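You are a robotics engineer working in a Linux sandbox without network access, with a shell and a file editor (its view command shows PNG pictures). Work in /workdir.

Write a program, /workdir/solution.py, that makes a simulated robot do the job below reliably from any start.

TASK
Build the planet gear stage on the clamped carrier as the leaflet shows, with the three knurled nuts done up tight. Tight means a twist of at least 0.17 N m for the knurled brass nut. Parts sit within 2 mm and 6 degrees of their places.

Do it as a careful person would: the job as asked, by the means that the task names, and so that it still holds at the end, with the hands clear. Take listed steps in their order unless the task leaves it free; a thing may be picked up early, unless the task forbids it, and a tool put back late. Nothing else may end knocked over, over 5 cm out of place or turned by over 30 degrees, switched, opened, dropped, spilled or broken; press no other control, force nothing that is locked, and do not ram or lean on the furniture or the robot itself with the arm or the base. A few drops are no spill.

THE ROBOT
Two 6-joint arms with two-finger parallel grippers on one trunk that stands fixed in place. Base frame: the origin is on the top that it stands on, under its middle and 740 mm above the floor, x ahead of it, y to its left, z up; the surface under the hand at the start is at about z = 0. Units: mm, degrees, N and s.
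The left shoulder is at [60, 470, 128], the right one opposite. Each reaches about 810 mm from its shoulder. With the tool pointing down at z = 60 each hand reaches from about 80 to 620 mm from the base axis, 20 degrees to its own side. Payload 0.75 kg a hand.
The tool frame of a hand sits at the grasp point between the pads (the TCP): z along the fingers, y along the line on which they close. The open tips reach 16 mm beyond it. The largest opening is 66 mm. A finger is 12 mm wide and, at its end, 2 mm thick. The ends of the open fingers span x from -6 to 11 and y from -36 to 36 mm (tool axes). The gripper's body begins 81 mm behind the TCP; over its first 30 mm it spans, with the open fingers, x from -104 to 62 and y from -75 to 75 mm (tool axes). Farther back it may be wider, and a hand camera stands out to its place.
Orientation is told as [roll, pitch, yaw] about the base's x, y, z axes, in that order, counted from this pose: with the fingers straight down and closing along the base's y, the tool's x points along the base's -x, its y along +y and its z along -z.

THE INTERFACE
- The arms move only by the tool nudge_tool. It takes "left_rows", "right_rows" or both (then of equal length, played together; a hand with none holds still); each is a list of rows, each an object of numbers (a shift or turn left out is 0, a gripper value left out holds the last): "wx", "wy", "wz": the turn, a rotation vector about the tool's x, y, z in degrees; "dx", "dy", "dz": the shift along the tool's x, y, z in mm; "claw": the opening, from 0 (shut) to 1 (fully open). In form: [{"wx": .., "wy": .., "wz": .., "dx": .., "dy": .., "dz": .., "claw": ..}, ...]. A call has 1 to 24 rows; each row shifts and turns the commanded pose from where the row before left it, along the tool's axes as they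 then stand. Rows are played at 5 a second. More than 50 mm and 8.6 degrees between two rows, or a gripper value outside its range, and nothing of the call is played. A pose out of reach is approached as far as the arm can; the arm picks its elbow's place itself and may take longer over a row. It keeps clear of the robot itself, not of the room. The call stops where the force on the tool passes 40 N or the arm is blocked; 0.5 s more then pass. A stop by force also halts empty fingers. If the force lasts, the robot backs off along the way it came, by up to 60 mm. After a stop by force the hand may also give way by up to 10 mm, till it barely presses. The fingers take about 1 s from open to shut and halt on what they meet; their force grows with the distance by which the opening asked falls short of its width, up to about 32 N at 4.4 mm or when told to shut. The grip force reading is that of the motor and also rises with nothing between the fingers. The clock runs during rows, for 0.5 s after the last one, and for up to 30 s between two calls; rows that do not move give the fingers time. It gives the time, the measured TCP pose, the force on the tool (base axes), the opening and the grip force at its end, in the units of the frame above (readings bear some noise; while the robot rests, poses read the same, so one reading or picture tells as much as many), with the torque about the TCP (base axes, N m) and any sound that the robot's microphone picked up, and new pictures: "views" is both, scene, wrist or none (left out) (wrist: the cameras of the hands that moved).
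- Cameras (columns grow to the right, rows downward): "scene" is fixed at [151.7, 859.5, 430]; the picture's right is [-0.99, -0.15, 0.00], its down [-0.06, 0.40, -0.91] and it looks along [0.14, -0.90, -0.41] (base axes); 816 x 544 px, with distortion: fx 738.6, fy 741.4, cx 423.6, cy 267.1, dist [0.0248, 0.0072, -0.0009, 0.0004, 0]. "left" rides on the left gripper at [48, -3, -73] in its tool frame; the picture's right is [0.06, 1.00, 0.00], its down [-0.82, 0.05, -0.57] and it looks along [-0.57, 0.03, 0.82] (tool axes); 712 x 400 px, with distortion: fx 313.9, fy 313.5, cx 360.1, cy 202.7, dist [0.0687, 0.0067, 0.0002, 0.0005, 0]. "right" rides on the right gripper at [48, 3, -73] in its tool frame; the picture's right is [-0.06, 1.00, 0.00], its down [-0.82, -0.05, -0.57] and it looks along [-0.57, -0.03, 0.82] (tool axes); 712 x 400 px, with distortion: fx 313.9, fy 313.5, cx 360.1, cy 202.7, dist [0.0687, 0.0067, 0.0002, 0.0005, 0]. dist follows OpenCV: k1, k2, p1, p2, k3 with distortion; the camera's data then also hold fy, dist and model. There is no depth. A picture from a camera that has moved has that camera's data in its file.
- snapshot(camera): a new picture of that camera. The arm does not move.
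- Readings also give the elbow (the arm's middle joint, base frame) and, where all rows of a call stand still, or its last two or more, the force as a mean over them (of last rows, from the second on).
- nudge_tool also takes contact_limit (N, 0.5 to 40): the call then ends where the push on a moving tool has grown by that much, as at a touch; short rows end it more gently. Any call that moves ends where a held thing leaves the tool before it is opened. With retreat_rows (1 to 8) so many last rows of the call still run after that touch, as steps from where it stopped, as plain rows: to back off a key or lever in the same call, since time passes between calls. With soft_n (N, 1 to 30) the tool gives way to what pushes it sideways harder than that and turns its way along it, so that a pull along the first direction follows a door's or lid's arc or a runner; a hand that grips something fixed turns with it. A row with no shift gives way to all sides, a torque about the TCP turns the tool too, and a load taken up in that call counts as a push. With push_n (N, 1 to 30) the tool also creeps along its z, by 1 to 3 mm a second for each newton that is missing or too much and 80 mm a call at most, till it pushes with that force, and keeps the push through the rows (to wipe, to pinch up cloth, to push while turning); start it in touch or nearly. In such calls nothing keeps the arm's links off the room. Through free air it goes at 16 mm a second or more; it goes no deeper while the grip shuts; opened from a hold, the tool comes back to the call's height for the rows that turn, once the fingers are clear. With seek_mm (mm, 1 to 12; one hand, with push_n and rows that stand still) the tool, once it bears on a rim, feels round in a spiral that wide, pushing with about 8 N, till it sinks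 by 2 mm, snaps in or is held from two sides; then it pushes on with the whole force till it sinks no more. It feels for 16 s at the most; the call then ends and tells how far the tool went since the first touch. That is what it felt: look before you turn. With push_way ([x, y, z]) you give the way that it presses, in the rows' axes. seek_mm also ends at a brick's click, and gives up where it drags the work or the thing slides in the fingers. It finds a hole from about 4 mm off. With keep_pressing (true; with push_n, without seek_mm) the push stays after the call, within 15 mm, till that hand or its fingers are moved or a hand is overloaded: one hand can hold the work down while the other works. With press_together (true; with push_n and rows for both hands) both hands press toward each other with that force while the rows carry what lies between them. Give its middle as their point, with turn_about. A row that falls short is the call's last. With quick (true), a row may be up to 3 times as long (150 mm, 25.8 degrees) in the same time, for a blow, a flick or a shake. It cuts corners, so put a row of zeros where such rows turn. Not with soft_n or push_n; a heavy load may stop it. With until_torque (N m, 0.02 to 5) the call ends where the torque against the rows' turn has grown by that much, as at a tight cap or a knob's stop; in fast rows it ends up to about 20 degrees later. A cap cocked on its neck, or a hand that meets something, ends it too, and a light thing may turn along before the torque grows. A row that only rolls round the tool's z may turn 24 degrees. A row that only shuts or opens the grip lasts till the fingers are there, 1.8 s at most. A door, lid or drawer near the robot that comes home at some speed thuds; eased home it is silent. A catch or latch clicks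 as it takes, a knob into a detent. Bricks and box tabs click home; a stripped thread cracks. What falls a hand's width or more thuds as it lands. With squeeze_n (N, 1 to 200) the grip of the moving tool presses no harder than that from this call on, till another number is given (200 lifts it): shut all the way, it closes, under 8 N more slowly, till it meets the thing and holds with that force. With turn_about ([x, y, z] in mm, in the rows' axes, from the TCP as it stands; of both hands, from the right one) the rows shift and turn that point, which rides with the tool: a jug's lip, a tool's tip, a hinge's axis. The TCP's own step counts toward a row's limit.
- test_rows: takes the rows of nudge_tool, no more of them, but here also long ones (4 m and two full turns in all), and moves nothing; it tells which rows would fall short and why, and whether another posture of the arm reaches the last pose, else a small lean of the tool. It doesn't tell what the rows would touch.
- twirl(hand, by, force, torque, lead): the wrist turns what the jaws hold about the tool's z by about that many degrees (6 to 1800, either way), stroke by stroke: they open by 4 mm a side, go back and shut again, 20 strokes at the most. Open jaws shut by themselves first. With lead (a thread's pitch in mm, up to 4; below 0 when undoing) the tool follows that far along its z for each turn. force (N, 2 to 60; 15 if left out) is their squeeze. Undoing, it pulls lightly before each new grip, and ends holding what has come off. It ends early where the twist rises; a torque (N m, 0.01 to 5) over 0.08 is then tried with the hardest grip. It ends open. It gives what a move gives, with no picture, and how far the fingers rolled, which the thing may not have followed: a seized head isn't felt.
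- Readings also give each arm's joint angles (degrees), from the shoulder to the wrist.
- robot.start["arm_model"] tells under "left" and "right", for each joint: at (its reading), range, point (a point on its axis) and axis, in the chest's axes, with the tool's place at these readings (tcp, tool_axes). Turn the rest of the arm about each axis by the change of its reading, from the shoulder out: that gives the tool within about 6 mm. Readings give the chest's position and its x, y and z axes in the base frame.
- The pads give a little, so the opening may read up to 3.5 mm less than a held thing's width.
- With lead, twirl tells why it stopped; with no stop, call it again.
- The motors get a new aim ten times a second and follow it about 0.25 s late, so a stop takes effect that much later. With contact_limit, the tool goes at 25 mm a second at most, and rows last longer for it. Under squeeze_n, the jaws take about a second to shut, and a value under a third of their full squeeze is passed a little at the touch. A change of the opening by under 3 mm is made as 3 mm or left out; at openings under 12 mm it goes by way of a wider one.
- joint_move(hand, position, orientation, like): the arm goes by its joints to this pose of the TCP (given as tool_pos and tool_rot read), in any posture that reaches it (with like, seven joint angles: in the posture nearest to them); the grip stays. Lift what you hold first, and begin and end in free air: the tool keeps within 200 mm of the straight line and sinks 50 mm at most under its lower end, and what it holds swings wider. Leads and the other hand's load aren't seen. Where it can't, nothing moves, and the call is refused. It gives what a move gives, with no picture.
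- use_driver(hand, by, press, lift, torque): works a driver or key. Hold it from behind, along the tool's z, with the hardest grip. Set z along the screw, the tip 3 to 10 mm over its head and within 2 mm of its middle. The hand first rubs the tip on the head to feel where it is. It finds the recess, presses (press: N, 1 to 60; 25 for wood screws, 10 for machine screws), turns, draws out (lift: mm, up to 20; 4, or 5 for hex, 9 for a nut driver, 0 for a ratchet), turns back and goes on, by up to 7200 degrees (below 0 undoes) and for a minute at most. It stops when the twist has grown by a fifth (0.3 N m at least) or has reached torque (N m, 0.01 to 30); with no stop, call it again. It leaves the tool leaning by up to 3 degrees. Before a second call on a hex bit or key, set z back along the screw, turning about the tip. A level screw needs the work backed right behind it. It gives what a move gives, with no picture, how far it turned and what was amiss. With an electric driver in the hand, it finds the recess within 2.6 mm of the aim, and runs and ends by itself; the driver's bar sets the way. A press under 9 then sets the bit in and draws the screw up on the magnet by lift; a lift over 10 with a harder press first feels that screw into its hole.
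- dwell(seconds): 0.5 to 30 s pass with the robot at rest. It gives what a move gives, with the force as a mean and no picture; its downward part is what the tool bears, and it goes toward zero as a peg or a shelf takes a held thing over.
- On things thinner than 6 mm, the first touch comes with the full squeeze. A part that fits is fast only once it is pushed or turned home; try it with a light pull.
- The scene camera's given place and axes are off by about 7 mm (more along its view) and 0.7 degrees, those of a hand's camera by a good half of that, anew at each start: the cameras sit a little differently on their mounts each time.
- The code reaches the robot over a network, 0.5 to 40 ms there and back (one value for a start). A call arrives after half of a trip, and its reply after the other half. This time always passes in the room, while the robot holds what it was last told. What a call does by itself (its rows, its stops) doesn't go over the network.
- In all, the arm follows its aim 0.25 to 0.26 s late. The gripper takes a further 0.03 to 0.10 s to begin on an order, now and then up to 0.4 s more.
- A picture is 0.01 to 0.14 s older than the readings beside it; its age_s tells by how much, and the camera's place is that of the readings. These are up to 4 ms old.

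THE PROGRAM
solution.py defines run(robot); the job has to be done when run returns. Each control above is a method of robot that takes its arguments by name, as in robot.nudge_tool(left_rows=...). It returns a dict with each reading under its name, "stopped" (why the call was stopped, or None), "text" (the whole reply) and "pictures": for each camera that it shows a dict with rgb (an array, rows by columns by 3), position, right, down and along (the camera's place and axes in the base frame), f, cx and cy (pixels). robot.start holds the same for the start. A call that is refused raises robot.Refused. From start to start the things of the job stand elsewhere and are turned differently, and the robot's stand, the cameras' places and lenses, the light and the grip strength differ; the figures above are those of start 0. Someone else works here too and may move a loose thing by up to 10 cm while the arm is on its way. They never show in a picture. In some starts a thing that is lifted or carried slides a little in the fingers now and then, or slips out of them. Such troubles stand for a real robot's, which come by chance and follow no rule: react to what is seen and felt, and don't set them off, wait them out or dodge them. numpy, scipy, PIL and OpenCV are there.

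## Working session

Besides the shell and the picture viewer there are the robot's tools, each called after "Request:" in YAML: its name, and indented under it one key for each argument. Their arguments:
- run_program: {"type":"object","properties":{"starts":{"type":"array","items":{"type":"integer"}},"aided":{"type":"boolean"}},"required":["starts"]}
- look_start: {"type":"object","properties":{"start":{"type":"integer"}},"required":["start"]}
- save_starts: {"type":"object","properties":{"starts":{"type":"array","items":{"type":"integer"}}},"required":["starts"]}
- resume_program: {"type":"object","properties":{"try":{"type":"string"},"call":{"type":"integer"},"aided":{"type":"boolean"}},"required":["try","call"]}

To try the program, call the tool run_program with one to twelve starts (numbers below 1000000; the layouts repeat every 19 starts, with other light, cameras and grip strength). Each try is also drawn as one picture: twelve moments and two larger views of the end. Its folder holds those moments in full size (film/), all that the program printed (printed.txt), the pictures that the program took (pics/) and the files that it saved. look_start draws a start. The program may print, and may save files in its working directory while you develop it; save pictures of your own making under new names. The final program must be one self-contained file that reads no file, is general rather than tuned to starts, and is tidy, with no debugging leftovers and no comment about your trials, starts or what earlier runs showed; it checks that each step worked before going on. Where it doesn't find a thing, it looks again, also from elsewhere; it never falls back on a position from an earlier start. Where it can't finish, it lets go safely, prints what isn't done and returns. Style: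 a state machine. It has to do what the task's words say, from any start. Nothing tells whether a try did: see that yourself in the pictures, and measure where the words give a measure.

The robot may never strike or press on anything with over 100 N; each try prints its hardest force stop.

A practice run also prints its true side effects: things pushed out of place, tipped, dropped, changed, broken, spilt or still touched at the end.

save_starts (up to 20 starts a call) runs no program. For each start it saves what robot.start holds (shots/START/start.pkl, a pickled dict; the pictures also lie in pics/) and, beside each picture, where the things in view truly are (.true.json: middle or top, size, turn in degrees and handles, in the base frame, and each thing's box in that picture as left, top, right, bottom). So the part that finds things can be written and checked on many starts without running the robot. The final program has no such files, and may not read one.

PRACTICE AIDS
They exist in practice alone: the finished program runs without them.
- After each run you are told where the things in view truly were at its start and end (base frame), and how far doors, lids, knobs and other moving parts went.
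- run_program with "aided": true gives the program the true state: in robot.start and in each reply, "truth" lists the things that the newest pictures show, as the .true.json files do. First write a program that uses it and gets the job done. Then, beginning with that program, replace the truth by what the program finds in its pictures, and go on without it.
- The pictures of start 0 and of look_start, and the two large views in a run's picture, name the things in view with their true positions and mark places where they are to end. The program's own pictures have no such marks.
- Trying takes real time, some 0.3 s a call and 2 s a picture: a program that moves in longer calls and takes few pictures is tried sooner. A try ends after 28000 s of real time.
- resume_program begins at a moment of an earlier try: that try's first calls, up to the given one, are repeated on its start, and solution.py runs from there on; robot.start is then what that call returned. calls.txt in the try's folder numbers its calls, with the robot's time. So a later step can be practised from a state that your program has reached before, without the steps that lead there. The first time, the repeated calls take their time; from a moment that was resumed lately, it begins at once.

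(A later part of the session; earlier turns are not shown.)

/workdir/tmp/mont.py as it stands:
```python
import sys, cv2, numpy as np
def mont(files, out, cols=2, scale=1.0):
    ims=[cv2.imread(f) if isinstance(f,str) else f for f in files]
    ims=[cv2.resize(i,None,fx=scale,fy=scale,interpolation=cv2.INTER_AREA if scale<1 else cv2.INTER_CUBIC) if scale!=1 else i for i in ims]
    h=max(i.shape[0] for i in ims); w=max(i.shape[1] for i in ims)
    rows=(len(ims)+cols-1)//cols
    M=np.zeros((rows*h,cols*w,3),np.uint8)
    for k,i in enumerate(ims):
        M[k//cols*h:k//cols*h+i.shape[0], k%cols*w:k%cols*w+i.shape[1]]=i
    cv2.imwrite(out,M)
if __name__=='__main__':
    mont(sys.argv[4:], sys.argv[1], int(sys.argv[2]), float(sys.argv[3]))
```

Request:
run_program:
  starts: [0,1,6,10,11,14]
  aided: true

```text
start 0: the program ran to its end; ended at 84 s after 46 calls; force stops 0; side effects: none; picture: runs/003_start0/film.png
truly, at the start (base frame, mm): planet pin middle [326.0, 76.0, 20.0], turned 144.0 degrees; flanged bronze bush middle [471.0, -118.0, 10.0], turned -74.0 degrees; planet gear middle [508.0, 168.0, 8.0], turned -12.0 degrees; planet pin middle [408.0, 383.0, 20.0], turned 68.0 degrees; flanged bronze bush middle [238.0, -109.0, 10.0], turned 102.0 degrees; planet gear middle [187.0, 3.0, 8.0], turned 71.0 degrees; planet pin middle [234.0, 11.0, 20.0], turned 42.0 degrees; flanged bronze bush middle [184.0, 338.0, 10.0], turned -130.0 degrees; planet gear middle [289.0, 178.0, 8.0], turned 31.0 degrees; toothed ring gear middle [138.0, -270.0, 9.0], turned -43.0 degrees; sun gear shaft middle [397.0, -341.0, 27.0], turned -100.0 degrees; carrier top plate middle [494.0, 61.0, 9.0], turned -73.0 degrees; sun shaft bearing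 middle [284.0, -204.0, 4.0], turned 136.0 degrees; knurled brass nut middle [380.0, -460.0, 11.0], turned 154.0 degrees; knurled brass nut middle [298.0, -384.0, 11.0], turned -7.0 degrees; knurled brass nut middle [462.0, -353.0, 11.0], turned -166.0 degrees
truly, at the end (base frame, mm): planet pin middle [326.0, 76.0, 20.0], turned 144.0 degrees; flanged bronze bush middle [471.0, -118.0, 10.0], turned -74.0 degrees; planet gear middle [508.0, 168.0, 8.0], turned -12.0 degrees; planet pin middle [408.0, 383.0, 20.0], turned 68.0 degrees; flanged bronze bush middle [238.0, -109.0, 10.0], turned 102.0 degrees; planet gear middle [187.0, 3.0, 8.0], turned 71.0 degrees; planet pin middle [234.0, 11.0, 20.0], turned 42.0 degrees; flanged bronze bush middle [184.0, 338.0, 10.0], turned -130.0 degrees; planet gear middle [289.0, 178.0, 8.0], turned 31.0 degrees; toothed ring gear middle [138.0, -270.0, 9.0], turned -43.0 degrees; sun gear shaft middle [397.0, -341.0, 27.0], turned -100.0 degrees; carrier top plate middle [494.0, 61.0, 9.0], turned -73.0 degrees; sun shaft bearing middle [284.0, -204.0, 4.0], turned 136.0 degrees; knurled brass nut middle [380.0, -460.0, 11.0], turned 154.0 degrees; knurled brass nut middle [298.0, -384.0, 11.0], turned -7.0 degrees; knurled brass nut middle [462.0, -353.0, 11.0], turned -166.0 degrees
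1. ] [ 0.6  0.7 28.2] None t 41.0 wall 3.57
left go [311.6 -39.1 105. ] err [207.5 178.5 -16.4] [ 1.6  1.5 27.4] None t 43.4 wall 2.83
left go [311.6 -39.1 103. ] err [207.8 177.9 -12.2] [ 1.4  1.3 27.3] None t 45.8 wall 2.83
left go [311.6 -39.1 125. ] err [208.1 177.8  -1. ] [ 0.5  0.5 27.3] None t 46.7 wall 2.44
left go [311.6 -39.1 103. ] err [207.7 178.1 -15. ] [ 1.6  1.5 27.3] None t 47.7 wall 1.67
left go [316.1 -36.9 103. ] err [205.5 180.2 -15.2] [ 1.6  1.7 27.6] None t 48.6 wall 1.77
left go [311.6 -39.1 103. ] err [208.  179.4 -15. ] [ 1.6  1.5 27.8] None t 49.7 wall 1.83
left go [266.4  33.4 130. ] err [180.2 149.5  -7.5] [ 1.5  1.4 27.9] None t 51.1 wall 2.00
left go [319.8 320.  200. ] err [ 43.9 139.   -0.3] [-0.1  0.9 27.5] None t 53.4 wall 2.21
right go [ 221.3 -202.6  190. ] err [ 103.9 -107.5    2.3] [ -0.4   0.6 -27.5] None t 55.0 wall 2.45
right go [ 278.1 -108.4  140. ] err [ 139.5 -144.8    1.7] [ -0.8   0.9 -27.5] None t 56.4 wall 1.95
right go [301.4 -69.9 105. ] err [ 155.5 -159.6    0.3] [ -0.5   0.5 -27.5] None t 57.5 wall 2.31
right go [299.4 -57.1 100. ] err [ 162.9 -160.4   -8.9] [ -1.4   1.2 -27.2] None t 58.7 wall 2.07
right go [308.3 -74.1 105. ] err [ 153.1 -161.3   -0.4] [ -0.5   0.6 -27.7] None t 61.0 wall 2.66
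right go [306.5 -61.3 105. ] err [ 159.5 -163.5    0. ] [ -0.6   0.4 -27.8] None t 63.5 wall 3.32
right go [301.4 -69.9 105. ] err [ 157.6 -157.7   -6.9] [ -1.1   1.2 -26.9] None t 65.9 wall 3.65
right go [301.4 -69.9 110. ] err [ 155.9 -159.8  -10.4] [ -1.2   1.7 -27.4] None t 69.7 wall 4.10
right go [296.9 -61.4 105. ] err [ 159.  -158.5   -5.4] [ -1.3   1.1 -27.1] None t 72.1 wall 3.71
right go [308.3 -74.1 105. ] err [ 153.5 -160.6  -10.1] [ -1.2   1.3 -27.5] None t 74.2 wall 2.85
right go [308.3 -74.1 103. ] err [ 154.2 -161.7   -8.2] [ -1.3   1.2 -27.9] None t 76.6 wall 3.18
right go [308.3 -74.1 125. ] err [ 152.8 -162.4  -11.7] [ -1.6   1.7 -27.5] None t 77.5 wall 2.36
right go [308.3 -74.1 103. ] err [ 154.9 -161.3    0.7] [ -0.6   0.7 -27.4] None t 78.5 wall 1.65
right go [311.8 -76.3 103. ] err [ 1.533e+02 -1.619e+02  1.000e-01] [ -0.6   0.7 -27.2] None t 79.5 wall 1.80
right go [308.3 -74.1 103. ] err [ 155.6 -162.8   -0.7] [ -0.6   0.7 -27.5] None t 80.4 wall 1.33
right go [ 257.5 -142.6  130. ] err [ 129.4 -129.9   -4.4] [ -1.    1.1 -27.6] None t 81.8 wall 1.96
right go [ 319.8 -320.   200. ] err [  40.4 -136.6   -4.6] [ -0.5   1.7 -27.3] None t 83.6 wall 1.64
1798282772.5247695 143.72435688972473

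start 1: the program crashed; ended at 21 s after 12 calls; force stops 0; side effects: none; picture: runs/003_start1/film.png
truly, at the start (base frame, mm): planet pin middle [113.0, 78.0, 20.0], turned -142.0 degrees; flanged bronze bush middle [164.0, 87.0, 10.0], turned -128.0 degrees; planet gear middle [42.0, 287.0, 8.0], turned 15.0 degrees; planet pin middle [62.0, 55.0, 20.0], turned -149.0 degrees; flanged bronze bush middle [99.0, 135.0, 10.0], turned 175.0 degrees; planet gear middle [246.0, 51.0, 8.0], turned -39.0 degrees; planet pin middle [280.0, 139.0, 20.0], turned 124.0 degrees; flanged bronze bush middle [345.0, 133.0, 10.0], turned 12.0 degrees; planet gear middle [79.0, 223.0, 8.0], turned -95.0 degrees; toothed ring gear middle [21.0, -291.0, 9.0], turned -152.0 degrees; sun gear shaft middle [57.0, -175.0, 27.0], turned -80.0 degrees; carrier top plate middle [274.0, -462.0, 9.0], turned -171.0 degrees; knurled brass nut middle [263.0, -174.0, 11.0], turned -86.0 degrees; knurled brass nut middle [197.0, -324.0, 11.0], turned -21.0 degrees; knurled brass nut middle [185.0, -163.0, 11.0], turned 5.0 degrees; safety goggles middle [455.0, 425.0, 37.0], turned -105.0 degrees
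truly, at the end (base frame, mm): planet pin middle [113.0, 78.0, 20.0], turned -142.0 degrees; flanged bronze bush middle [164.0, 87.0, 10.0], turned -128.0 degrees; planet gear middle [42.0, 287.0, 8.0], turned 15.0 degrees; planet pin middle [62.0, 55.0, 20.0], turned -149.0 degrees; flanged bronze bush middle [99.0, 135.0, 10.0], turned 175.0 degrees; planet gear middle [246.0, 51.0, 8.0], turned -39.0 degrees; planet pin middle [280.0, 139.0, 20.0], turned 124.0 degrees; flanged bronze bush middle [345.0, 133.0, 10.0], turned 12.0 degrees; planet gear middle [79.0, 223.0, 8.0], turned -95.0 degrees; toothed ring gear middle [21.0, -291.0, 9.0], turned -152.0 degrees; sun gear shaft middle [57.0, -175.0, 27.0], turned -80.0 degrees; carrier top plate middle [274.0, -462.0, 9.0], turned -171.0 degrees; sun shaft bearing middle [132.0, -278.0, 4.0], turned -106.0 degrees; knurled brass nut middle [263.0, -174.0, 11.0], turned -86.0 degrees; knurled brass nut middle [197.0, -324.0, 11.0], turned -21.0 degrees; knurled brass nut middle [185.0, -163.0, 11.0], turned 5.0 degrees
th None 12.5 4.051141977310181 [97.5  0.4  2.3] [98.8 -2.   0.9]
both None 14.1 3.7223572731018066 [161.9  29.2  -0.9] [162.8 -30.3  -2. ]
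  return _methods._mean(a, axis=axis, dtype=dtype,
  ret = um.true_divide(
1798282674.269164 54.30208492279053
Traceback (most recent call last):
  File "solution.py", line 102, in run
    Q=P[np.linalg.norm(P-c,axis=1)<130]; c=(np.percentile(Q,3,axis=0)+np.percentile(Q,97,axis=0))/2
                                            ~~~~~~~~~~~~~^^^^^^^^^^^^
IndexError: index -1 is out of bounds for axis 0 with size 0

start 6: the program crashed; ended at 20 s after 12 calls; force stops 0; side effects: none; picture: runs/003_start6/film.png
truly, at the start (base frame, mm): planet pin middle [357.0, 212.0, 20.0], turned -75.0 degrees; flanged bronze bush middle [415.0, 363.0, 10.0], turned 124.0 degrees; planet gear middle [227.0, 321.0, 8.0], turned 170.0 degrees; planet pin middle [496.0, 163.0, 20.0], turned 143.0 degrees; flanged bronze bush middle [169.0, 32.0, 10.0], turned 14.0 degrees; planet gear middle [430.0, 91.0, 8.0], turned 18.0 degrees; planet pin middle [438.0, -16.0, 20.0], turned -45.0 degrees; flanged bronze bush middle [260.0, 148.0, 10.0], turned -22.0 degrees; planet gear middle [479.0, 262.0, 8.0], turned -49.0 degrees; toothed ring gear middle [127.0, -115.0, 9.0], turned -46.0 degrees; sun gear shaft middle [385.0, -215.0, 27.0], turned -107.0 degrees; carrier top plate middle [421.0, -477.0, 9.0], turned 105.0 degrees; sun shaft bearing middle [444.0, -139.0, 4.0], turned 10.0 degrees; knurled brass nut middle [569.0, -349.0, 11.0], turned -133.0 degrees; knurled brass nut middle [313.0, -159.0, 11.0], turned 131.0 degrees; knurled brass nut middle [229.0, 35.0, 11.0], turned -178.0 degrees
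truly, at the end (base frame, mm): planet pin middle [357.0, 212.0, 20.0], turned -75.0 degrees; flanged bronze bush middle [415.0, 363.0, 10.0], turned 124.0 degrees; planet gear middle [227.0, 321.0, 8.0], turned 170.0 degrees; planet pin middle [496.0, 163.0, 20.0], turned 143.0 degrees; flanged bronze bush middle [169.0, 32.0, 10.0], turned 14.0 degrees; planet gear middle [430.0, 91.0, 8.0], turned 18.0 degrees; planet pin middle [438.0, -16.0, 20.0], turned -45.0 degrees; flanged bronze bush middle [260.0, 148.0, 10.0], turned -22.0 degrees; planet gear middle [479.0, 262.0, 8.0], turned -49.0 degrees; toothed ring gear middle [127.0, -115.0, 9.0], turned -46.0 degrees; sun gear shaft middle [385.0, -215.0, 27.0], turned -107.0 degrees; carrier top plate middle [421.0, -477.0, 9.0], turned 105.0 degrees; sun shaft bearing middle [444.0, -139.0, 4.0], turned 10.0 degrees; knurled brass nut middle [569.0, -349.0, 11.0], turned -133.0 degrees; knurled brass nut middle [313.0, -159.0, 11.0], turned 131.0 degrees; knurled brass nut middle [229.0, 35.0, 11.0], turned -178.0 degrees
th None 12.0 3.5401782989501953 [98.5 -1.5  3.4] [98.8 -1.3  1.1]
both None 13.5 3.315326452255249 [157.3  26.9   2.2] [162.  -30.2   1.4]
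  return _methods._mean(a, axis=axis, dtype=dtype,
  ret = um.true_divide(
1798282711.368938 43.28992533683777
Traceback (most recent call last):
  File "solution.py", line 102, in run
    Q=P[np.linalg.norm(P-c,axis=1)<130]; c=(np.percentile(Q,3,axis=0)+np.percentile(Q,97,axis=0))/2
                                            ~~~~~~~~~~~~~^^^^^^^^^^^^
IndexError: index -1 is out of bounds for axis 0 with size 0

start 10: the program crashed; ended at 20 s after 12 calls; force stops 0; side effects: none; picture: runs/003_start10/film.png
truly, at the start (base frame, mm): planet pin middle [417.0, 367.0, 20.0], turned 136.0 degrees; flanged bronze bush middle [437.0, 91.0, 10.0], turned -134.0 degrees; planet gear middle [340.0, 140.0, 8.0], turned -32.0 degrees; planet pin middle [355.0, 196.0, 20.0], turned -33.0 degrees; flanged bronze bush middle [448.0, -28.0, 10.0], turned -167.0 degrees; planet gear middle [261.0, 215.0, 8.0], turned -43.0 degrees; planet pin middle [179.0, 131.0, 20.0], turned 108.0 degrees; planet gear middle [491.0, 166.0, 8.0], turned 22.0 degrees; toothed ring gear middle [181.0, -158.0, 9.0], turned 171.0 degrees; sun gear shaft middle [402.0, -197.0, 27.0], turned -44.0 degrees; carrier top plate middle [409.0, -446.0, 9.0], turned 53.0 degrees; sun shaft bearing middle [399.0, -325.0, 4.0], turned 94.0 degrees; knurled brass nut middle [496.0, -137.0, 11.0], turned 176.0 degrees; knurled brass nut middle [446.0, -348.0, 11.0], turned 21.0 degrees; knurled brass nut middle [287.0, -264.0, 11.0], turned 34.0 degrees; leaflet middle [631.0, 16.0, 133.0], turned -91.0 degrees
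truly, at the end (base frame, mm): planet pin middle [417.0, 367.0, 20.0], turned 136.0 degrees; flanged bronze bush middle [437.0, 91.0, 10.0], turned -134.0 degrees; planet gear middle [340.0, 140.0, 8.0], turned -32.0 degrees; planet pin middle [355.0, 196.0, 20.0], turned -33.0 degrees; flanged bronze bush middle [448.0, -28.0, 10.0], turned -167.0 degrees; planet gear middle [261.0, 215.0, 8.0], turned -43.0 degrees; planet pin middle [179.0, 131.0, 20.0], turned 108.0 degrees; planet gear middle [491.0, 166.0, 8.0], turned 22.0 degrees; toothed ring gear middle [181.0, -158.0, 9.0], turned 171.0 degrees; sun gear shaft middle [402.0, -197.0, 27.0], turned -44.0 degrees; carrier top plate middle [409.0, -446.0, 9.0], turned 53.0 degrees; sun shaft bearing middle [399.0, -325.0, 4.0], turned 94.0 degrees; knurled brass nut middle [496.0, -137.0, 11.0], turned 176.0 degrees; knurled brass nut middle [446.0, -348.0, 11.0], turned 21.0 degrees; knurled brass nut middle [287.0, -264.0, 11.0], turned 34.0 degrees
oth None 11.9 4.502126693725586 [98.5  0.8  5.8] [98.2  0.4  5.1]
both None 13.5 3.808580160140991 [156.9  32.2   2.1] [157.7 -32.1   1.1]
  return _methods._mean(a, axis=axis, dtype=dtype,
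  ret = um.true_divide(
1798282674.393361 53.32136130332947
Traceback (most recent call last):
  File "solution.py", line 102, in run
    Q=P[np.linalg.norm(P-c,axis=1)<130]; c=(np.percentile(Q,3,axis=0)+np.percentile(Q,97,axis=0))/2
                                            ~~~~~~~~~~~~~^^^^^^^^^^^^
IndexError: index -1 is out of bounds for axis 0 with size 0

start 11: the program ran to its end; ended at 75 s after 44 calls; force stops 0; side effects: none; picture: runs/003_start11/film.png
truly, at the start (base frame, mm): planet pin middle [276.0, 85.0, 20.0], turned 130.0 degrees; flanged bronze bush middle [496.0, 145.0, 10.0], turned -34.0 degrees; planet gear middle [360.0, 457.0, 8.0], turned 30.0 degrees; planet pin middle [529.0, 187.0, 20.0], turned -111.0 degrees; flanged bronze bush middle [564.0, 210.0, 10.0], turned 169.0 degrees; planet gear middle [400.0, 199.0, 8.0], turned -122.0 degrees; planet pin middle [359.0, 377.0, 20.0], turned -139.0 degrees; flanged bronze bush middle [565.0, 37.0, 10.0], turned 87.0 degrees; planet gear middle [518.0, 378.0, 8.0], turned -38.0 degrees; toothed ring gear middle [194.0, -319.0, 9.0], turned -125.0 degrees; sun gear shaft middle [481.0, -318.0, 27.0], turned 141.0 degrees; carrier top plate middle [376.0, -144.0, 9.0], turned -170.0 degrees; knurled brass nut middle [547.0, -75.0, 11.0], turned 12.0 degrees; knurled brass nut middle [434.0, -233.0, 11.0], turned 36.0 degrees; knurled brass nut middle [154.0, -11.0, 11.0], turned -49.0 degrees; leaflet middle [702.0, 81.0, 133.0], turned -89.0 degrees
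truly, at the end (base frame, mm): planet pin middle [276.0, 85.0, 20.0], turned 130.0 degrees; flanged bronze bush middle [496.0, 145.0, 10.0], turned -34.0 degrees; planet gear middle [360.0, 457.0, 8.0], turned 30.0 degrees; planet pin middle [529.0, 187.0, 20.0], turned -111.0 degrees; flanged bronze bush middle [564.0, 210.0, 10.0], turned 169.0 degrees; planet gear middle [400.0, 199.0, 8.0], turned -122.0 degrees; planet pin middle [359.0, 377.0, 20.0], turned -139.0 degrees; flanged bronze bush middle [565.0, 37.0, 10.0], turned 87.0 degrees; planet gear middle [518.0, 378.0, 8.0], turned -38.0 degrees; toothed ring gear middle [194.0, -319.0, 9.0], turned -125.0 degrees; sun gear shaft middle [481.0, -318.0, 27.0], turned 141.0 degrees; carrier top plate middle [376.0, -144.0, 9.0], turned -170.0 degrees; sun shaft bearing middle [247.0, -23.0, 4.0], turned -160.0 degrees; knurled brass nut middle [547.0, -75.0, 11.0], turned 12.0 degrees; knurled brass nut middle [434.0, -233.0, 11.0], turned 36.0 degrees; knurled brass nut middle [154.0, -11.0, 11.0], turned -49.0 degrees
163.  191.2 -15.9] [ 1.3  1.9 28.3] None t 38.1 wall 4.36
left go [351.   37.6 105. ] err [168.9 192.   -6. ] [ 0.9  1.5 28.3] None t 40.5 wall 2.99
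left go [362.9  52.1 105. ] err [161.7 192.2 -13.5] [ 1.2  1.5 27.8] None t 42.8 wall 3.55
left go [362.9  52.1 103. ] err [161.5 193.4 -13.5] [ 1.2  1.5 27.6] None t 45.1 wall 2.80
left go [362.9  52.1 125. ] err [161.  193.6 -15.3] [ 1.6  1.9 27.9] None t 46.1 wall 1.90
left go [362.9  52.1 103. ] err [161.4 193.7  -9.2] [ 1.1  1.3 28. ] None t 47.0 wall 2.32
left go [366.6  54.8 103. ] err [159.6 194.8  -9.2] [ 1.1  1.3 28. ] None t 47.9 wall 1.79
left go [362.9  52.1 103. ] err [162.5 196.4  -9.3] [ 1.1  1.3 28.5] None t 48.8 wall 1.64
left go [306.9 116.6 130. ] err [139.5 162.8  -8.3] [ 1.1  1.4 28.3] None t 50.2 wall 2.19
left go [319.8 320.  200. ] err [ 45.6 143.1  -1.6] [-0.   0.6 28.3] None t 52.1 wall 1.37
right go [ 276.4 -111.   190. ] err [ 140.2 -143.4    2.6] [ -0.1   0.6 -27.9] None t 54.0 wall 2.65
right go [333.2 -16.8 140. ] err [ 180.4 -184.7    0.4] [ -0.6   1.  -28.1] None t 55.4 wall 2.34
right go [356.5  21.7 105. ] err [ 198.1 -199.3    1.4] [ -0.3   0.7 -28.1] None t 56.5 wall 1.96
right go [352.8  35.5 100. ] err [ 203.9 -200.3  -13.7] [ -1.5   1.7 -28.2] None t 57.6 wall 1.63
right go [365.   16.5 105. ] err [ 192.4 -202.9    1.1] [ -0.4   0.6 -28.1] None t 60.0 wall 3.57
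unreachable right [362.  30. 105.] None
right go [356.5  21.7 105. ] err [ 197.5 -201.2   -3.6] [ -0.6   0.8 -28.2] None t 61.1 wall 1.92
right go [356.5  21.7 110. ] err [ 196.1 -201.3   -0.6] [ -0.5   0.8 -27.9] None t 64.9 wall 4.86
unreachable right [350.  31. 105.] [5.99131210e+01 6.39481812e+01 6.88828065e+00 4.57110945e-02
 1.09136470e+02 1.19961057e+02]
right go [365.   16.5 105. ] err [ 193.7 -205.6  -12.4] [ -1.3   1.2 -28.5] None t 66.0 wall 2.34
right go [365.   16.5 103. ] err [ 193.7 -204.6   -6.8] [ -0.9   1.2 -28.5] None t 68.3 wall 2.67
unreachable right [365.  16. 125.] None
right go [365.   16.5 103. ] err [ 193.7 -204.6   -6.6] [ -0.9   1.2 -28.5] None t 69.2 wall 1.76
right go [369.2  13.8 103. ] err [ 191.3 -203.9   -4.1] [ -0.7   1.  -28. ] None t 70.2 wall 1.48
right go [365.   16.5 103. ] err [ 194.6 -205.1   -4.1] [ -0.7   1.  -28.3] None t 71.1 wall 2.35
right go [312.6 -51.1 130. ] err [ 167.7 -170.7   -8.6] [ -1.2   1.6 -28.4] None t 72.4 wall 2.29
right go [ 319.8 -320.   200. ] err [  40.6 -143.8    1.5] [  0.1   0.8 -28.1] None t 74.6 wall 1.90
1798282760.6308463 133.5502371788025

start 14: the program ran to its end; ended at 61 s after 35 calls; force stops 0; side effects: none; picture: runs/003_start14/film.png
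truly, at the start (base frame, mm): planet pin middle [188.0, 344.0, 20.0], turned 97.0 degrees; flanged bronze bush middle [277.0, 230.0, 10.0], turned -178.0 degrees; planet gear middle [361.0, 391.0, 8.0], turned 127.0 degrees; planet pin middle [197.0, 149.0, 20.0], turned 9.0 degrees; flanged bronze bush middle [430.0, 195.0, 10.0], turned 74.0 degrees; planet gear middle [483.0, 86.0, 8.0], turned 66.0 degrees; planet pin middle [492.0, 251.0, 20.0], turned 82.0 degrees; flanged bronze bush middle [326.0, 217.0, 10.0], turned -134.0 degrees; planet gear middle [142.0, 145.0, 8.0], turned 145.0 degrees; toothed ring gear middle [284.0, -86.0, 9.0], turned -111.0 degrees; sun gear shaft middle [260.0, 75.0, 27.0], turned -74.0 degrees; carrier top plate middle [297.0, -232.0, 9.0], turned 122.0 degrees; sun shaft bearing middle [400.0, -166.0, 4.0], turned 136.0 degrees; knurled brass nut middle [211.0, 65.0, 11.0], turned -29.0 degrees; knurled brass nut middle [183.0, -248.0, 11.0], turned -29.0 degrees; knurled brass nut middle [133.0, -307.0, 11.0], turned 101.0 degrees
truly, at the end (base frame, mm): planet pin middle [188.0, 344.0, 20.0], turned 97.0 degrees; flanged bronze bush middle [277.0, 230.0, 10.0], turned -178.0 degrees; planet gear middle [361.0, 391.0, 8.0], turned 127.0 degrees; planet pin middle [197.0, 149.0, 20.0], turned 9.0 degrees; flanged bronze bush middle [430.0, 195.0, 10.0], turned 74.0 degrees; planet gear middle [483.0, 86.0, 8.0], turned 66.0 degrees; planet pin middle [492.0, 251.0, 20.0], turned 82.0 degrees; flanged bronze bush middle [326.0, 217.0, 10.0], turned -134.0 degrees; planet gear middle [142.0, 145.0, 8.0], turned 145.0 degrees; toothed ring gear middle [284.0, -86.0, 9.0], turned -111.0 degrees; sun gear shaft middle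 [260.0, 75.0, 27.0], turned -74.0 degrees; carrier top plate middle [297.0, -232.0, 9.0], turned 122.0 degrees; sun shaft bearing middle [400.0, -166.0, 4.0], turned 136.0 degrees; knurled brass nut middle [211.0, 65.0, 11.0], turned -29.0 degrees; knurled brass nut middle [183.0, -248.0, 11.0], turned -29.0 degrees; knurled brass nut middle [133.0, -307.0, 11.0], turned 101.0 degrees
left go [292.7 117.5 140. ] err [134.4 154.2   0.3] [ 0.5  0.9 28.3] None t 25.6 wall 2.44
left go [317.5  79.9 105. ] err [1.502e+02 1.699e+02 1.000e-01] [ 0.2  0.5 28.2] None t 26.8 wall 1.75
left go [316.  67. 100.] err [158.3 170.9  -8.2] [ 1.2  1.5 28.3] None t 27.9 wall 1.72
left go [324.3  84.5 105. ] err [ 1.482e+02  1.721e+02 -1.000e-01] [ 0.4  0.7 27.9] None t 30.2 wall 3.55
left go [323.   71.6 105. ] err [153.9 174.4  -0.3] [ 0.5  0.7 28. ] None t 32.6 wall 2.47
left go [317.5  79.9 105. ] err [151.7 169.5  -8.2] [ 0.8  1.5 28.4] None t 34.9 wall 2.76
left go [317.5  79.9 110. ] err [151.  170.2 -10.5] [ 1.5  1.5 28.3] None t 38.8 wall 4.12
left go [313.4  71.3 105. ] err [155.  169.9  -5.7] [ 0.9  1.4 28.7] None t 41.2 wall 3.36
left go [324.3  84.5 105. ] err [149.4 171.4  -8.6] [ 0.9  1.5 27.9] None t 43.6 wall 3.16
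left go [324.3  84.5 103. ] err [149.8 172.1  -6.9] [ 0.8  1.4 27.8] None t 45.9 wall 2.90
left go [324.3  84.5 125. ] err [148.5 172.6 -11.6] [ 1.   1.6 28. ] None t 46.9 wall 1.75
left go [324.3  84.5 103. ] err [150.6 171.6   0.4] [ 0.1  0.6 28.1] None t 47.8 wall 2.10
left go [327.7  86.8 103. ] err [147.7 171.8  -0.7] [ 0.3  0.7 28. ] None t 48.7 wall 1.49
left go [324.3  84.5 103. ] err [149.8 172.3  -0.9] [ 0.3  0.7 28.5] None t 49.7 wall 1.62
left go [270.7 150.9 130. ] err [126.9 138.5  -3.6] [ 0.9  1.3 28.3] None t 51.0 wall 1.80
left go [319.8 320.  200. ] err [ 39.7 139.7  -5.2] [ 0.1  1.4 28. ] None t 52.8 wall 1.60
right go [250.4 -85.  190. ] err [ 155.  -136.2    1.1] [ -0.1   0.5 -27.6] None t 54.9 wall 3.91
right go [299.2  13.6 140. ] err [ 194.2 -169.5   -1.6] [ -0.8   0.8 -27.7] None t 56.2 wall 1.76
unreachable right [319.  54. 105.] None
right go [314.2  67.4 100. ] err [ 2.146e+02 -1.828e+02  2.000e-01] [ -0.7   0.9 -27.6] None t 57.4 wall 2.32
unreachable right [328.  49. 105.] None
unreachable right [324.  63. 105.] None
unreachable right [319.  54. 105.] None
unreachable right [319.  54. 110.] None
unreachable right [312.  63. 105.] None
unreachable right [328.  49. 105.] None
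unreachable right [328.  49. 103.] None
unreachable right [328.  49. 125.] None
unreachable right [328.  49. 103.] None
unreachable right [333.  47. 103.] None
unreachable right [328.  49. 103.] None
right go [281.5 -22.2 130. ] err [ 181.8 -153.7  -10. ] [ -1.3   1.2 -27.4] None t 58.9 wall 1.90
right go [ 319.8 -320.   200. ] err [  42.1 -137.3   -2. ] [  0.2   0.9 -27.3] None t 61.2 wall 2.54
1798282767.39815 98.15445399284363
```

```bash
cd /workdir; head -12 runs/003_start0/printed.txt; python3 - <<'E'
import pickle
log=pickle.load(open('runs/003_start0/log.pkl','rb'))
for i in (4,5,6,7): print(i,log[i][2]['left_joint angles'],[l for l in log[i][2]['text'].split('\n') if not l.split(':')[0] in log[i][2]], [k for k in log[i][2] if not k.startswith(('left_','right_'))])
E
python3 tmp/mont.py tmp/a.png 3 0.8 runs/003_start0/pics/00{1,2,3,4,5,6,7,8,9}_left.png runs/003_start0/pics/01{0,1,2}_left.png
```

```text
1798282628.8004131
both None 2.6 5.933537721633911 [ 1.3  0.2 -2.5] [ 0.  -1.1  3.5]
both None 4.4 3.9510841369628906 [2.1 2.8 2. ] [ 0.9 -2.1  0.4]
both None 6.2 4.2427613735198975 [-0.3 -0.7  2.5] [ 0.6  0.4 -0.5]
both None 7.8 8.165039300918579 [ 4.1 -0.2  3.3] [3.5 2.3 1.9]
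both None 9.6 3.864861249923706 [2.8 1.4 3.4] [ 2.2 -0.4  2.3]
both None 11.3 3.96618914604187 [2.9 1.1 4.7] [ 1.4 -1.1  2. ]
both None 12.3 4.1959521770477295 [98.9  1.5  3.9] [98.4  0.6  2.1]
both None 13.9 3.584648847579956 [160.9  31.5   1.9] [159.  -29.7   2. ]
carrier [309.11091444 -57.01950698   8.        ]
both None 23.0 2.695908308029175 [4.250e+01 1.425e+02 1.000e-01] [  40.3 -136.1    1.1]
left go [236.5  96.7 190. ] err [152.6 129.8  -1.4] [ 0.5  0.5 27.6] None t 25.0 wall 3.85
4 [-14.8, -13.5, 0.0, 109.9, 0.1, 92.9, -0.2] [] ['stopped', 'text', 't', "left joints allow a turn about the tool's z of", "right joints allow a turn about the tool's z of", 'chest position', 'chest axes', 'truth', 'pictures', 'wall']
5 [24.3, -23.9, 0.0, 118.8, 0.0, 93.7, -1.1] [] ['stopped', 'text', 't', "left joints allow a turn about the tool's z of", "right joints allow a turn about the tool's z of", 'chest position', 'chest axes', 'truth', 'pictures', 'wall']
6 [64.2, -24.4, 0.0, 118.9, 0.0, 94.0, -0.9] [] ['stopped', 'text', 't', "left joints allow a turn about the tool's z of", "right joints allow a turn about the tool's z of", 'chest position', 'chest axes', 'truth', 'pictures', 'wall']
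7 [76.1, -24.9, 0.0, 119.5, 0.0, 93.9, -1.2] [] ['stopped', 'text', 't', 'left hand out of reach, approached as far as the arm can', 'right hand out of reach, approached as far as the arm can', "left joints allow a turn about the tool's z of", "right joints allow a turn about the tool's z of", 'chest position', 'chest axes', 'truth', 'pictures', 'wall'][ WARN:0@0.040] global loadsave.cpp:275 findDecoder imread_('runs/003_start0/pics/004_left.png'): can't open/read file: check file path/integrity
[ WARN:0@0.068] global loadsave.cpp:275 findDecoder imread_('runs/003_start0/pics/008_left.png'): can't open/read file: check file path/integrity
Traceback (most recent call last):
  File "/workdir/tmp/mont.py", line 12, in <module>
    mont(sys.argv[4:], sys.argv[1], int(sys.argv[2]), float(sys.argv[3]))
    ~~~~^^^^^^^^^^^^^^^^^^^^^^^^^^^^^^^^^^^^^^^^^^^^^^^^^^^^^^^^^^^^^^^^^
  File "/workdir/tmp/mont.py", line 4, in mont
    ims=[cv2.resize(i,None,fx=scale,fy=scale,interpolation=cv2.INTER_AREA if scale<1 else cv2.INTER_CUBIC) if scale!=1 else i for i in ims]
         ~~~~~~~~~~^^^^^^^^^^^^^^^^^^^^^^^^^^^^^^^^^^^^^^^^^^^^^^^^^^^^^^^^^^^^^^^^^^^^^^^^^^^^^^^^^^^^^^^
cv2.error: OpenCV(4.12.0) /io/opencv/modules/imgproc/src/resize.cpp:4208: error: (-215:Assertion failed) !ssize.empty() in function 'resize'
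```

View /workdir/tmp/a.png

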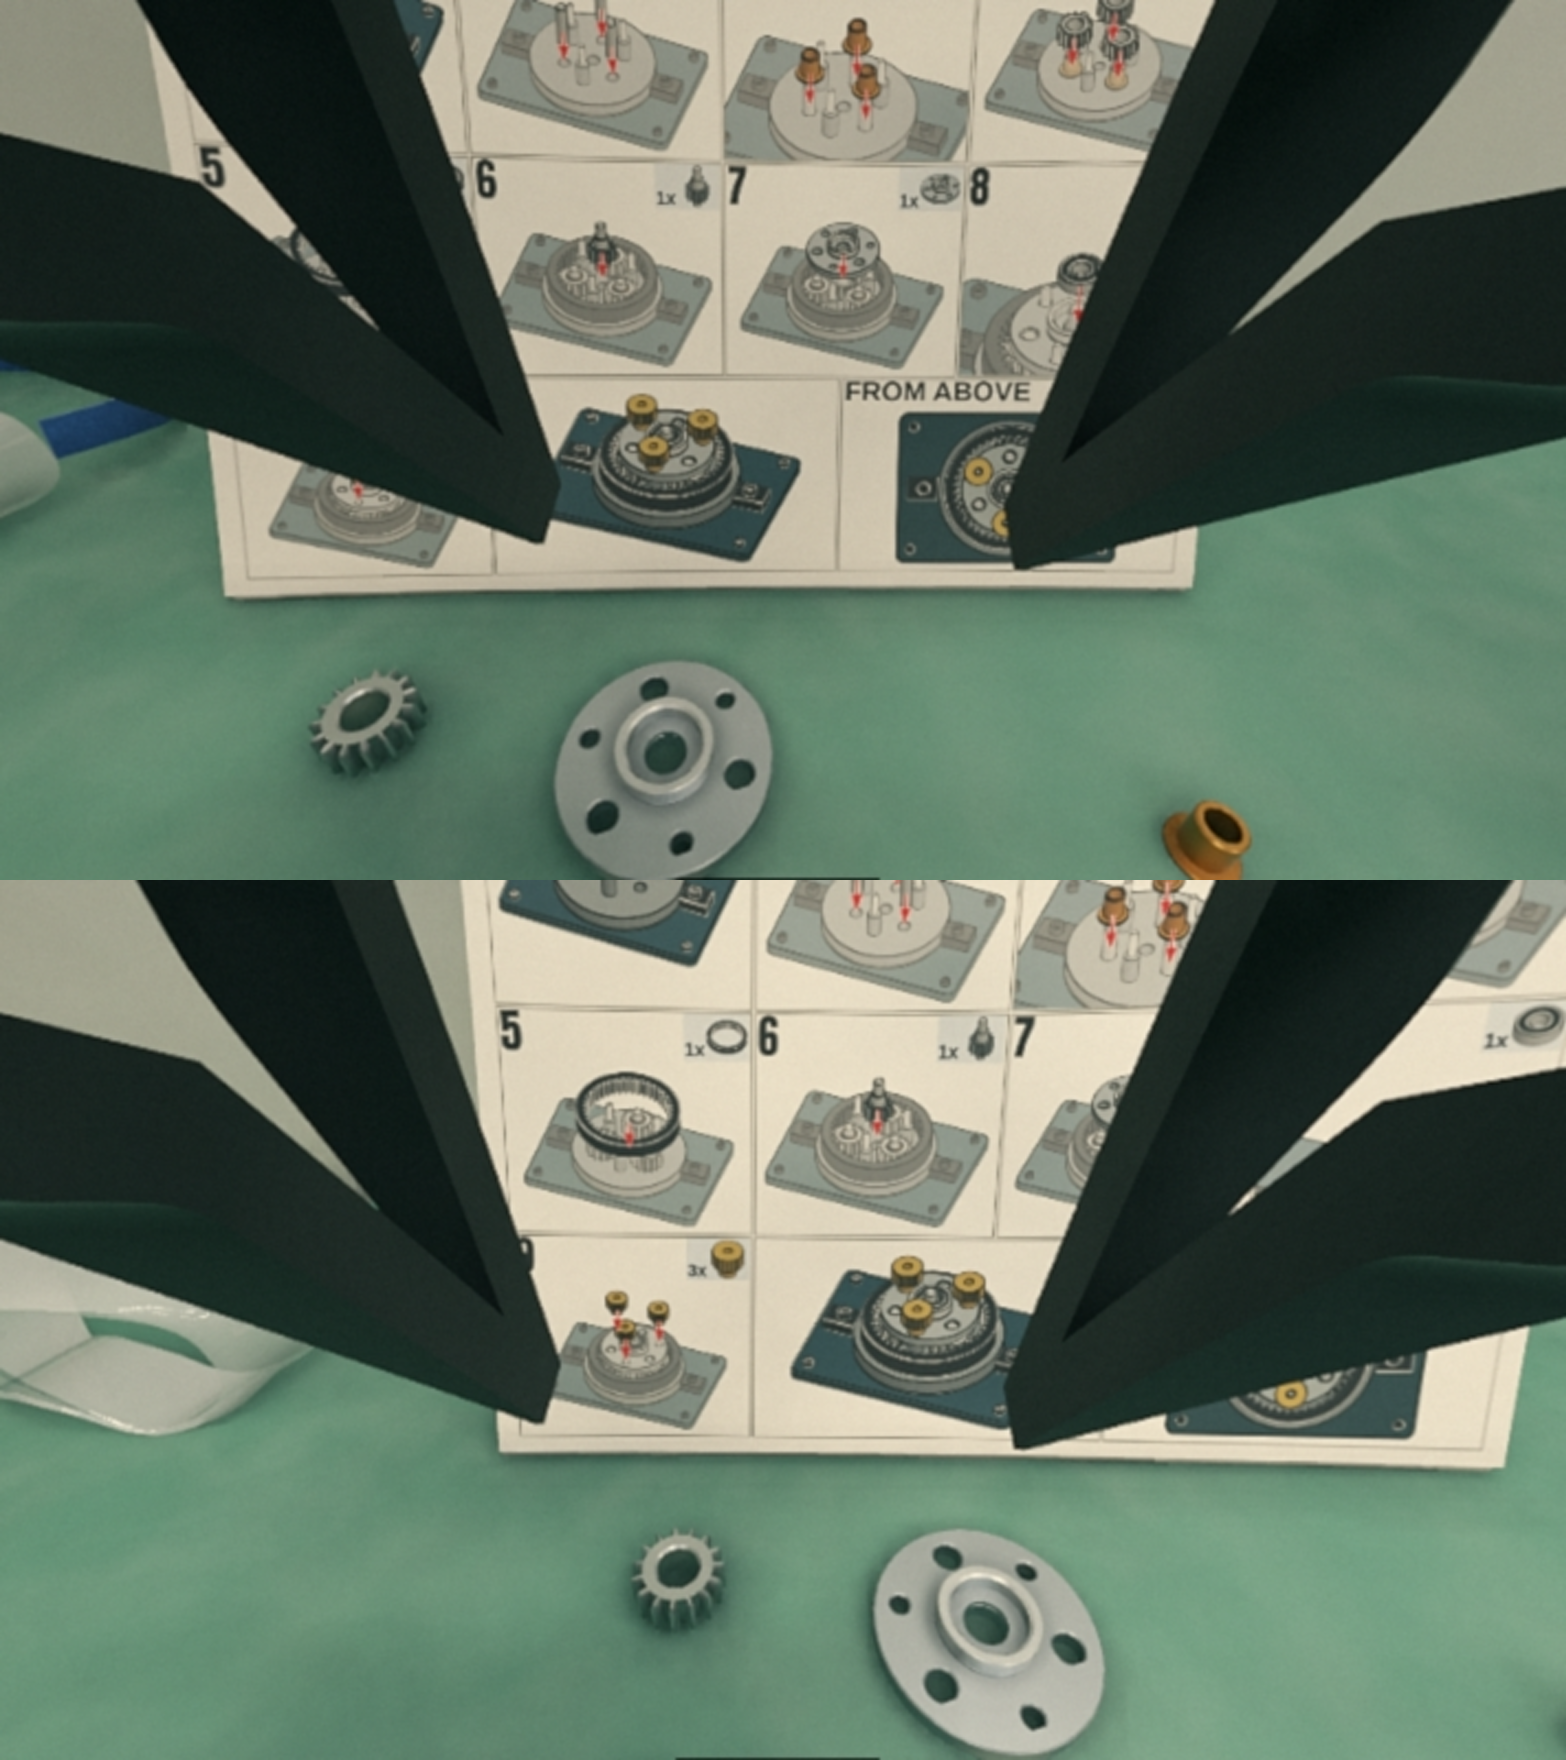

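```bash
cd /workdir; rm -f tmp/a.png; ls runs/003_start0/pics | grep png | tr '\n' ' '; head -15 runs/003_start0/calls.txt; python3 - <<'E'
import pickle
log=pickle.load(open('runs/003_start0/log.pkl','rb'))
print([l for l in log[7][2]['text'].split('\n') if 'reach' in l])
E
F=$(ls runs/003_start0/pics/*_left.png | sed -n '2p;3p;5p;7p;10p;11p'); python3 tmp/mont.py tmp/a.png 2 1 $F
```

```text
000_left.png 000_right.png 000_scene.png 001_left.png 001_right.png 002_left.png 002_right.png 003_left.png 003_right.png 005_left.png 005_right.png 006_left.png 006_right.png 007_left.png 007_right.png 009_left.png 009_right.png 010_left.png 010_right.png 011_left.png 011_right.png 012_left.png 012_right.png 014_left.png 014_right.png 015_left.png 015_right.png 018_left.png 019_left.png 020_left.png 021_left.png 023_left.png 024_left.png 025_left.png 027_left.png 028_left.png 029_left.png 031_left.png 032_left.png 033_left.png 034_left.png 035_left.png 038_right.png 039_right.png 041_right.png 042_right.png 043_right.png 044_right.png 046_right.png 047_right.png 049_right.png 050_right.png 051_right.png 053_right.png 054_right.png 055_right.png 056_right.png 057_right.png 1 2.6 s nudge_tool
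2 4.4 s nudge_tool
3 6.2 s nudge_tool
4 7.8 s nudge_tool
5 9.6 s nudge_tool
6 11.3 s nudge_tool
7 12.3 s nudge_tool
8 13.9 s nudge_tool
9 15.5 s nudge_tool
10 17.1 s nudge_tool
11 18.8 s nudge_tool
12 20.4 s nudge_tool
13 23.0 s nudge_tool
14 25.0 s nudge_tool
15 26.3 s nudge_tool
["left hand out of reach, approached as far as the arm can: row 2 (row 2: the arm would meet the robot's body; short by 14.0 mm and 4.0 degrees)", "right hand out of reach, approached as far as the arm can: row 2 (row 2: the arm would meet the robot's body; short by 12.0 mm and 4.0 degrees)"]
```

View /workdir/tmp/a.png

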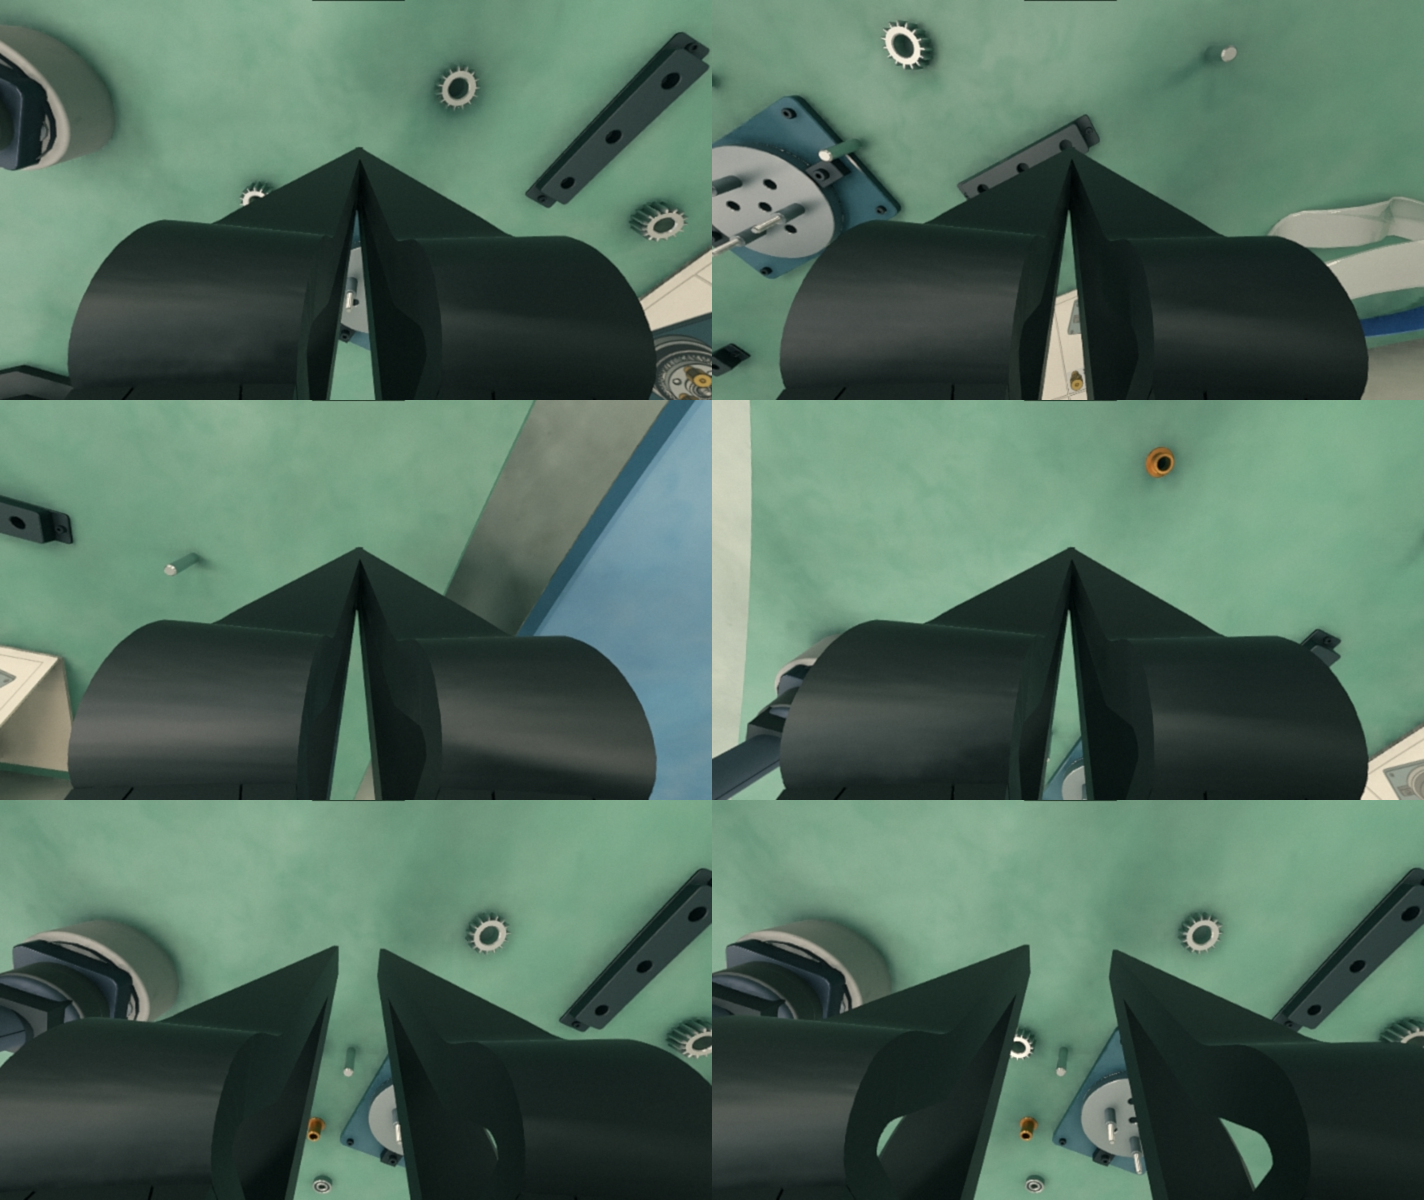

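```bash
cd /workdir
cat > tmp/col.py <<'E'
import cv2,numpy as np,sys
from mont import mont
out=[]
for s in (0,1,5,7,10,13):
  for c in ('left','right'):
    im=cv2.imread(f'shots/{s}/pics/000_{c}.png')[...,::-1].astype(np.float32)
    L=np.log(cv2.GaussianBlur(im,(0,0),1.0)+4)
    a=L[...,0]-L[...,1]; b=L[...,2]-L[...,1]
    a0=np.median(a[:130]); b0=np.median(b[:130]); g0=np.median(im[:130,:,1])
    print(s,c,np.round([a0,b0,g0],2),np.round(np.percentile(a[:130]-a0,[5,25,75]),3),np.round(np.percentile(b[:130]-b0,[5,25,75]),3))
    v=np.dstack([128+(b-b0)*300,128+(L[...,1]-np.log(g0+4))*60,128+(a-a0)*250])
    out.append(np.clip(v,0,255).astype(np.uint8))
mont(out,'tmp/a.png',3,0.8)
E
python3 tmp/col.py
```

```text
0 left [ -0.3   -0.19 151.  ] [-0.115 -0.016  0.027] [-0.016 -0.008  0.012]
0 right [ -0.35  -0.16 119.  ] [-0.171 -0.028  0.032] [-0.021 -0.009  0.012]
1 left [ -0.29  -0.22 131.  ] [-0.103 -0.024  0.026] [-0.025 -0.011  0.099]
1 right [ -0.28  -0.22 123.  ] [-0.072 -0.038  0.263] [-0.045 -0.012  0.071]
5 left [ -0.33  -0.17 131.  ] [-0.112 -0.023  0.03 ] [-0.02  -0.008  0.048]
5 right [ -0.3   -0.17 134.  ] [-0.187 -0.049  0.033] [-0.017 -0.007  0.014]
7 left [-4.5e-01 -1.1e-01  1.2e+02] [-0.16  -0.025  0.027] [-0.017 -0.008  0.085]
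7 right [-3.50e-01 -1.40e-01  1.41e+02] [-0.23  -0.039  0.038] [-0.015 -0.007  0.119]
10 left [ -0.31  -0.2  128.  ] [-0.142 -0.018  0.023] [-0.014 -0.007  0.106]
10 right [ -0.29  -0.2  136.  ] [-0.195 -0.028  0.025] [-0.013 -0.006  0.126]
13 left [ -0.29  -0.19 129.  ] [-0.115 -0.023  0.058] [-0.013 -0.007  0.12 ]
13 right [ -0.32  -0.16 142.  ] [-0.212 -0.052  0.023] [-0.025 -0.01   0.035]
```

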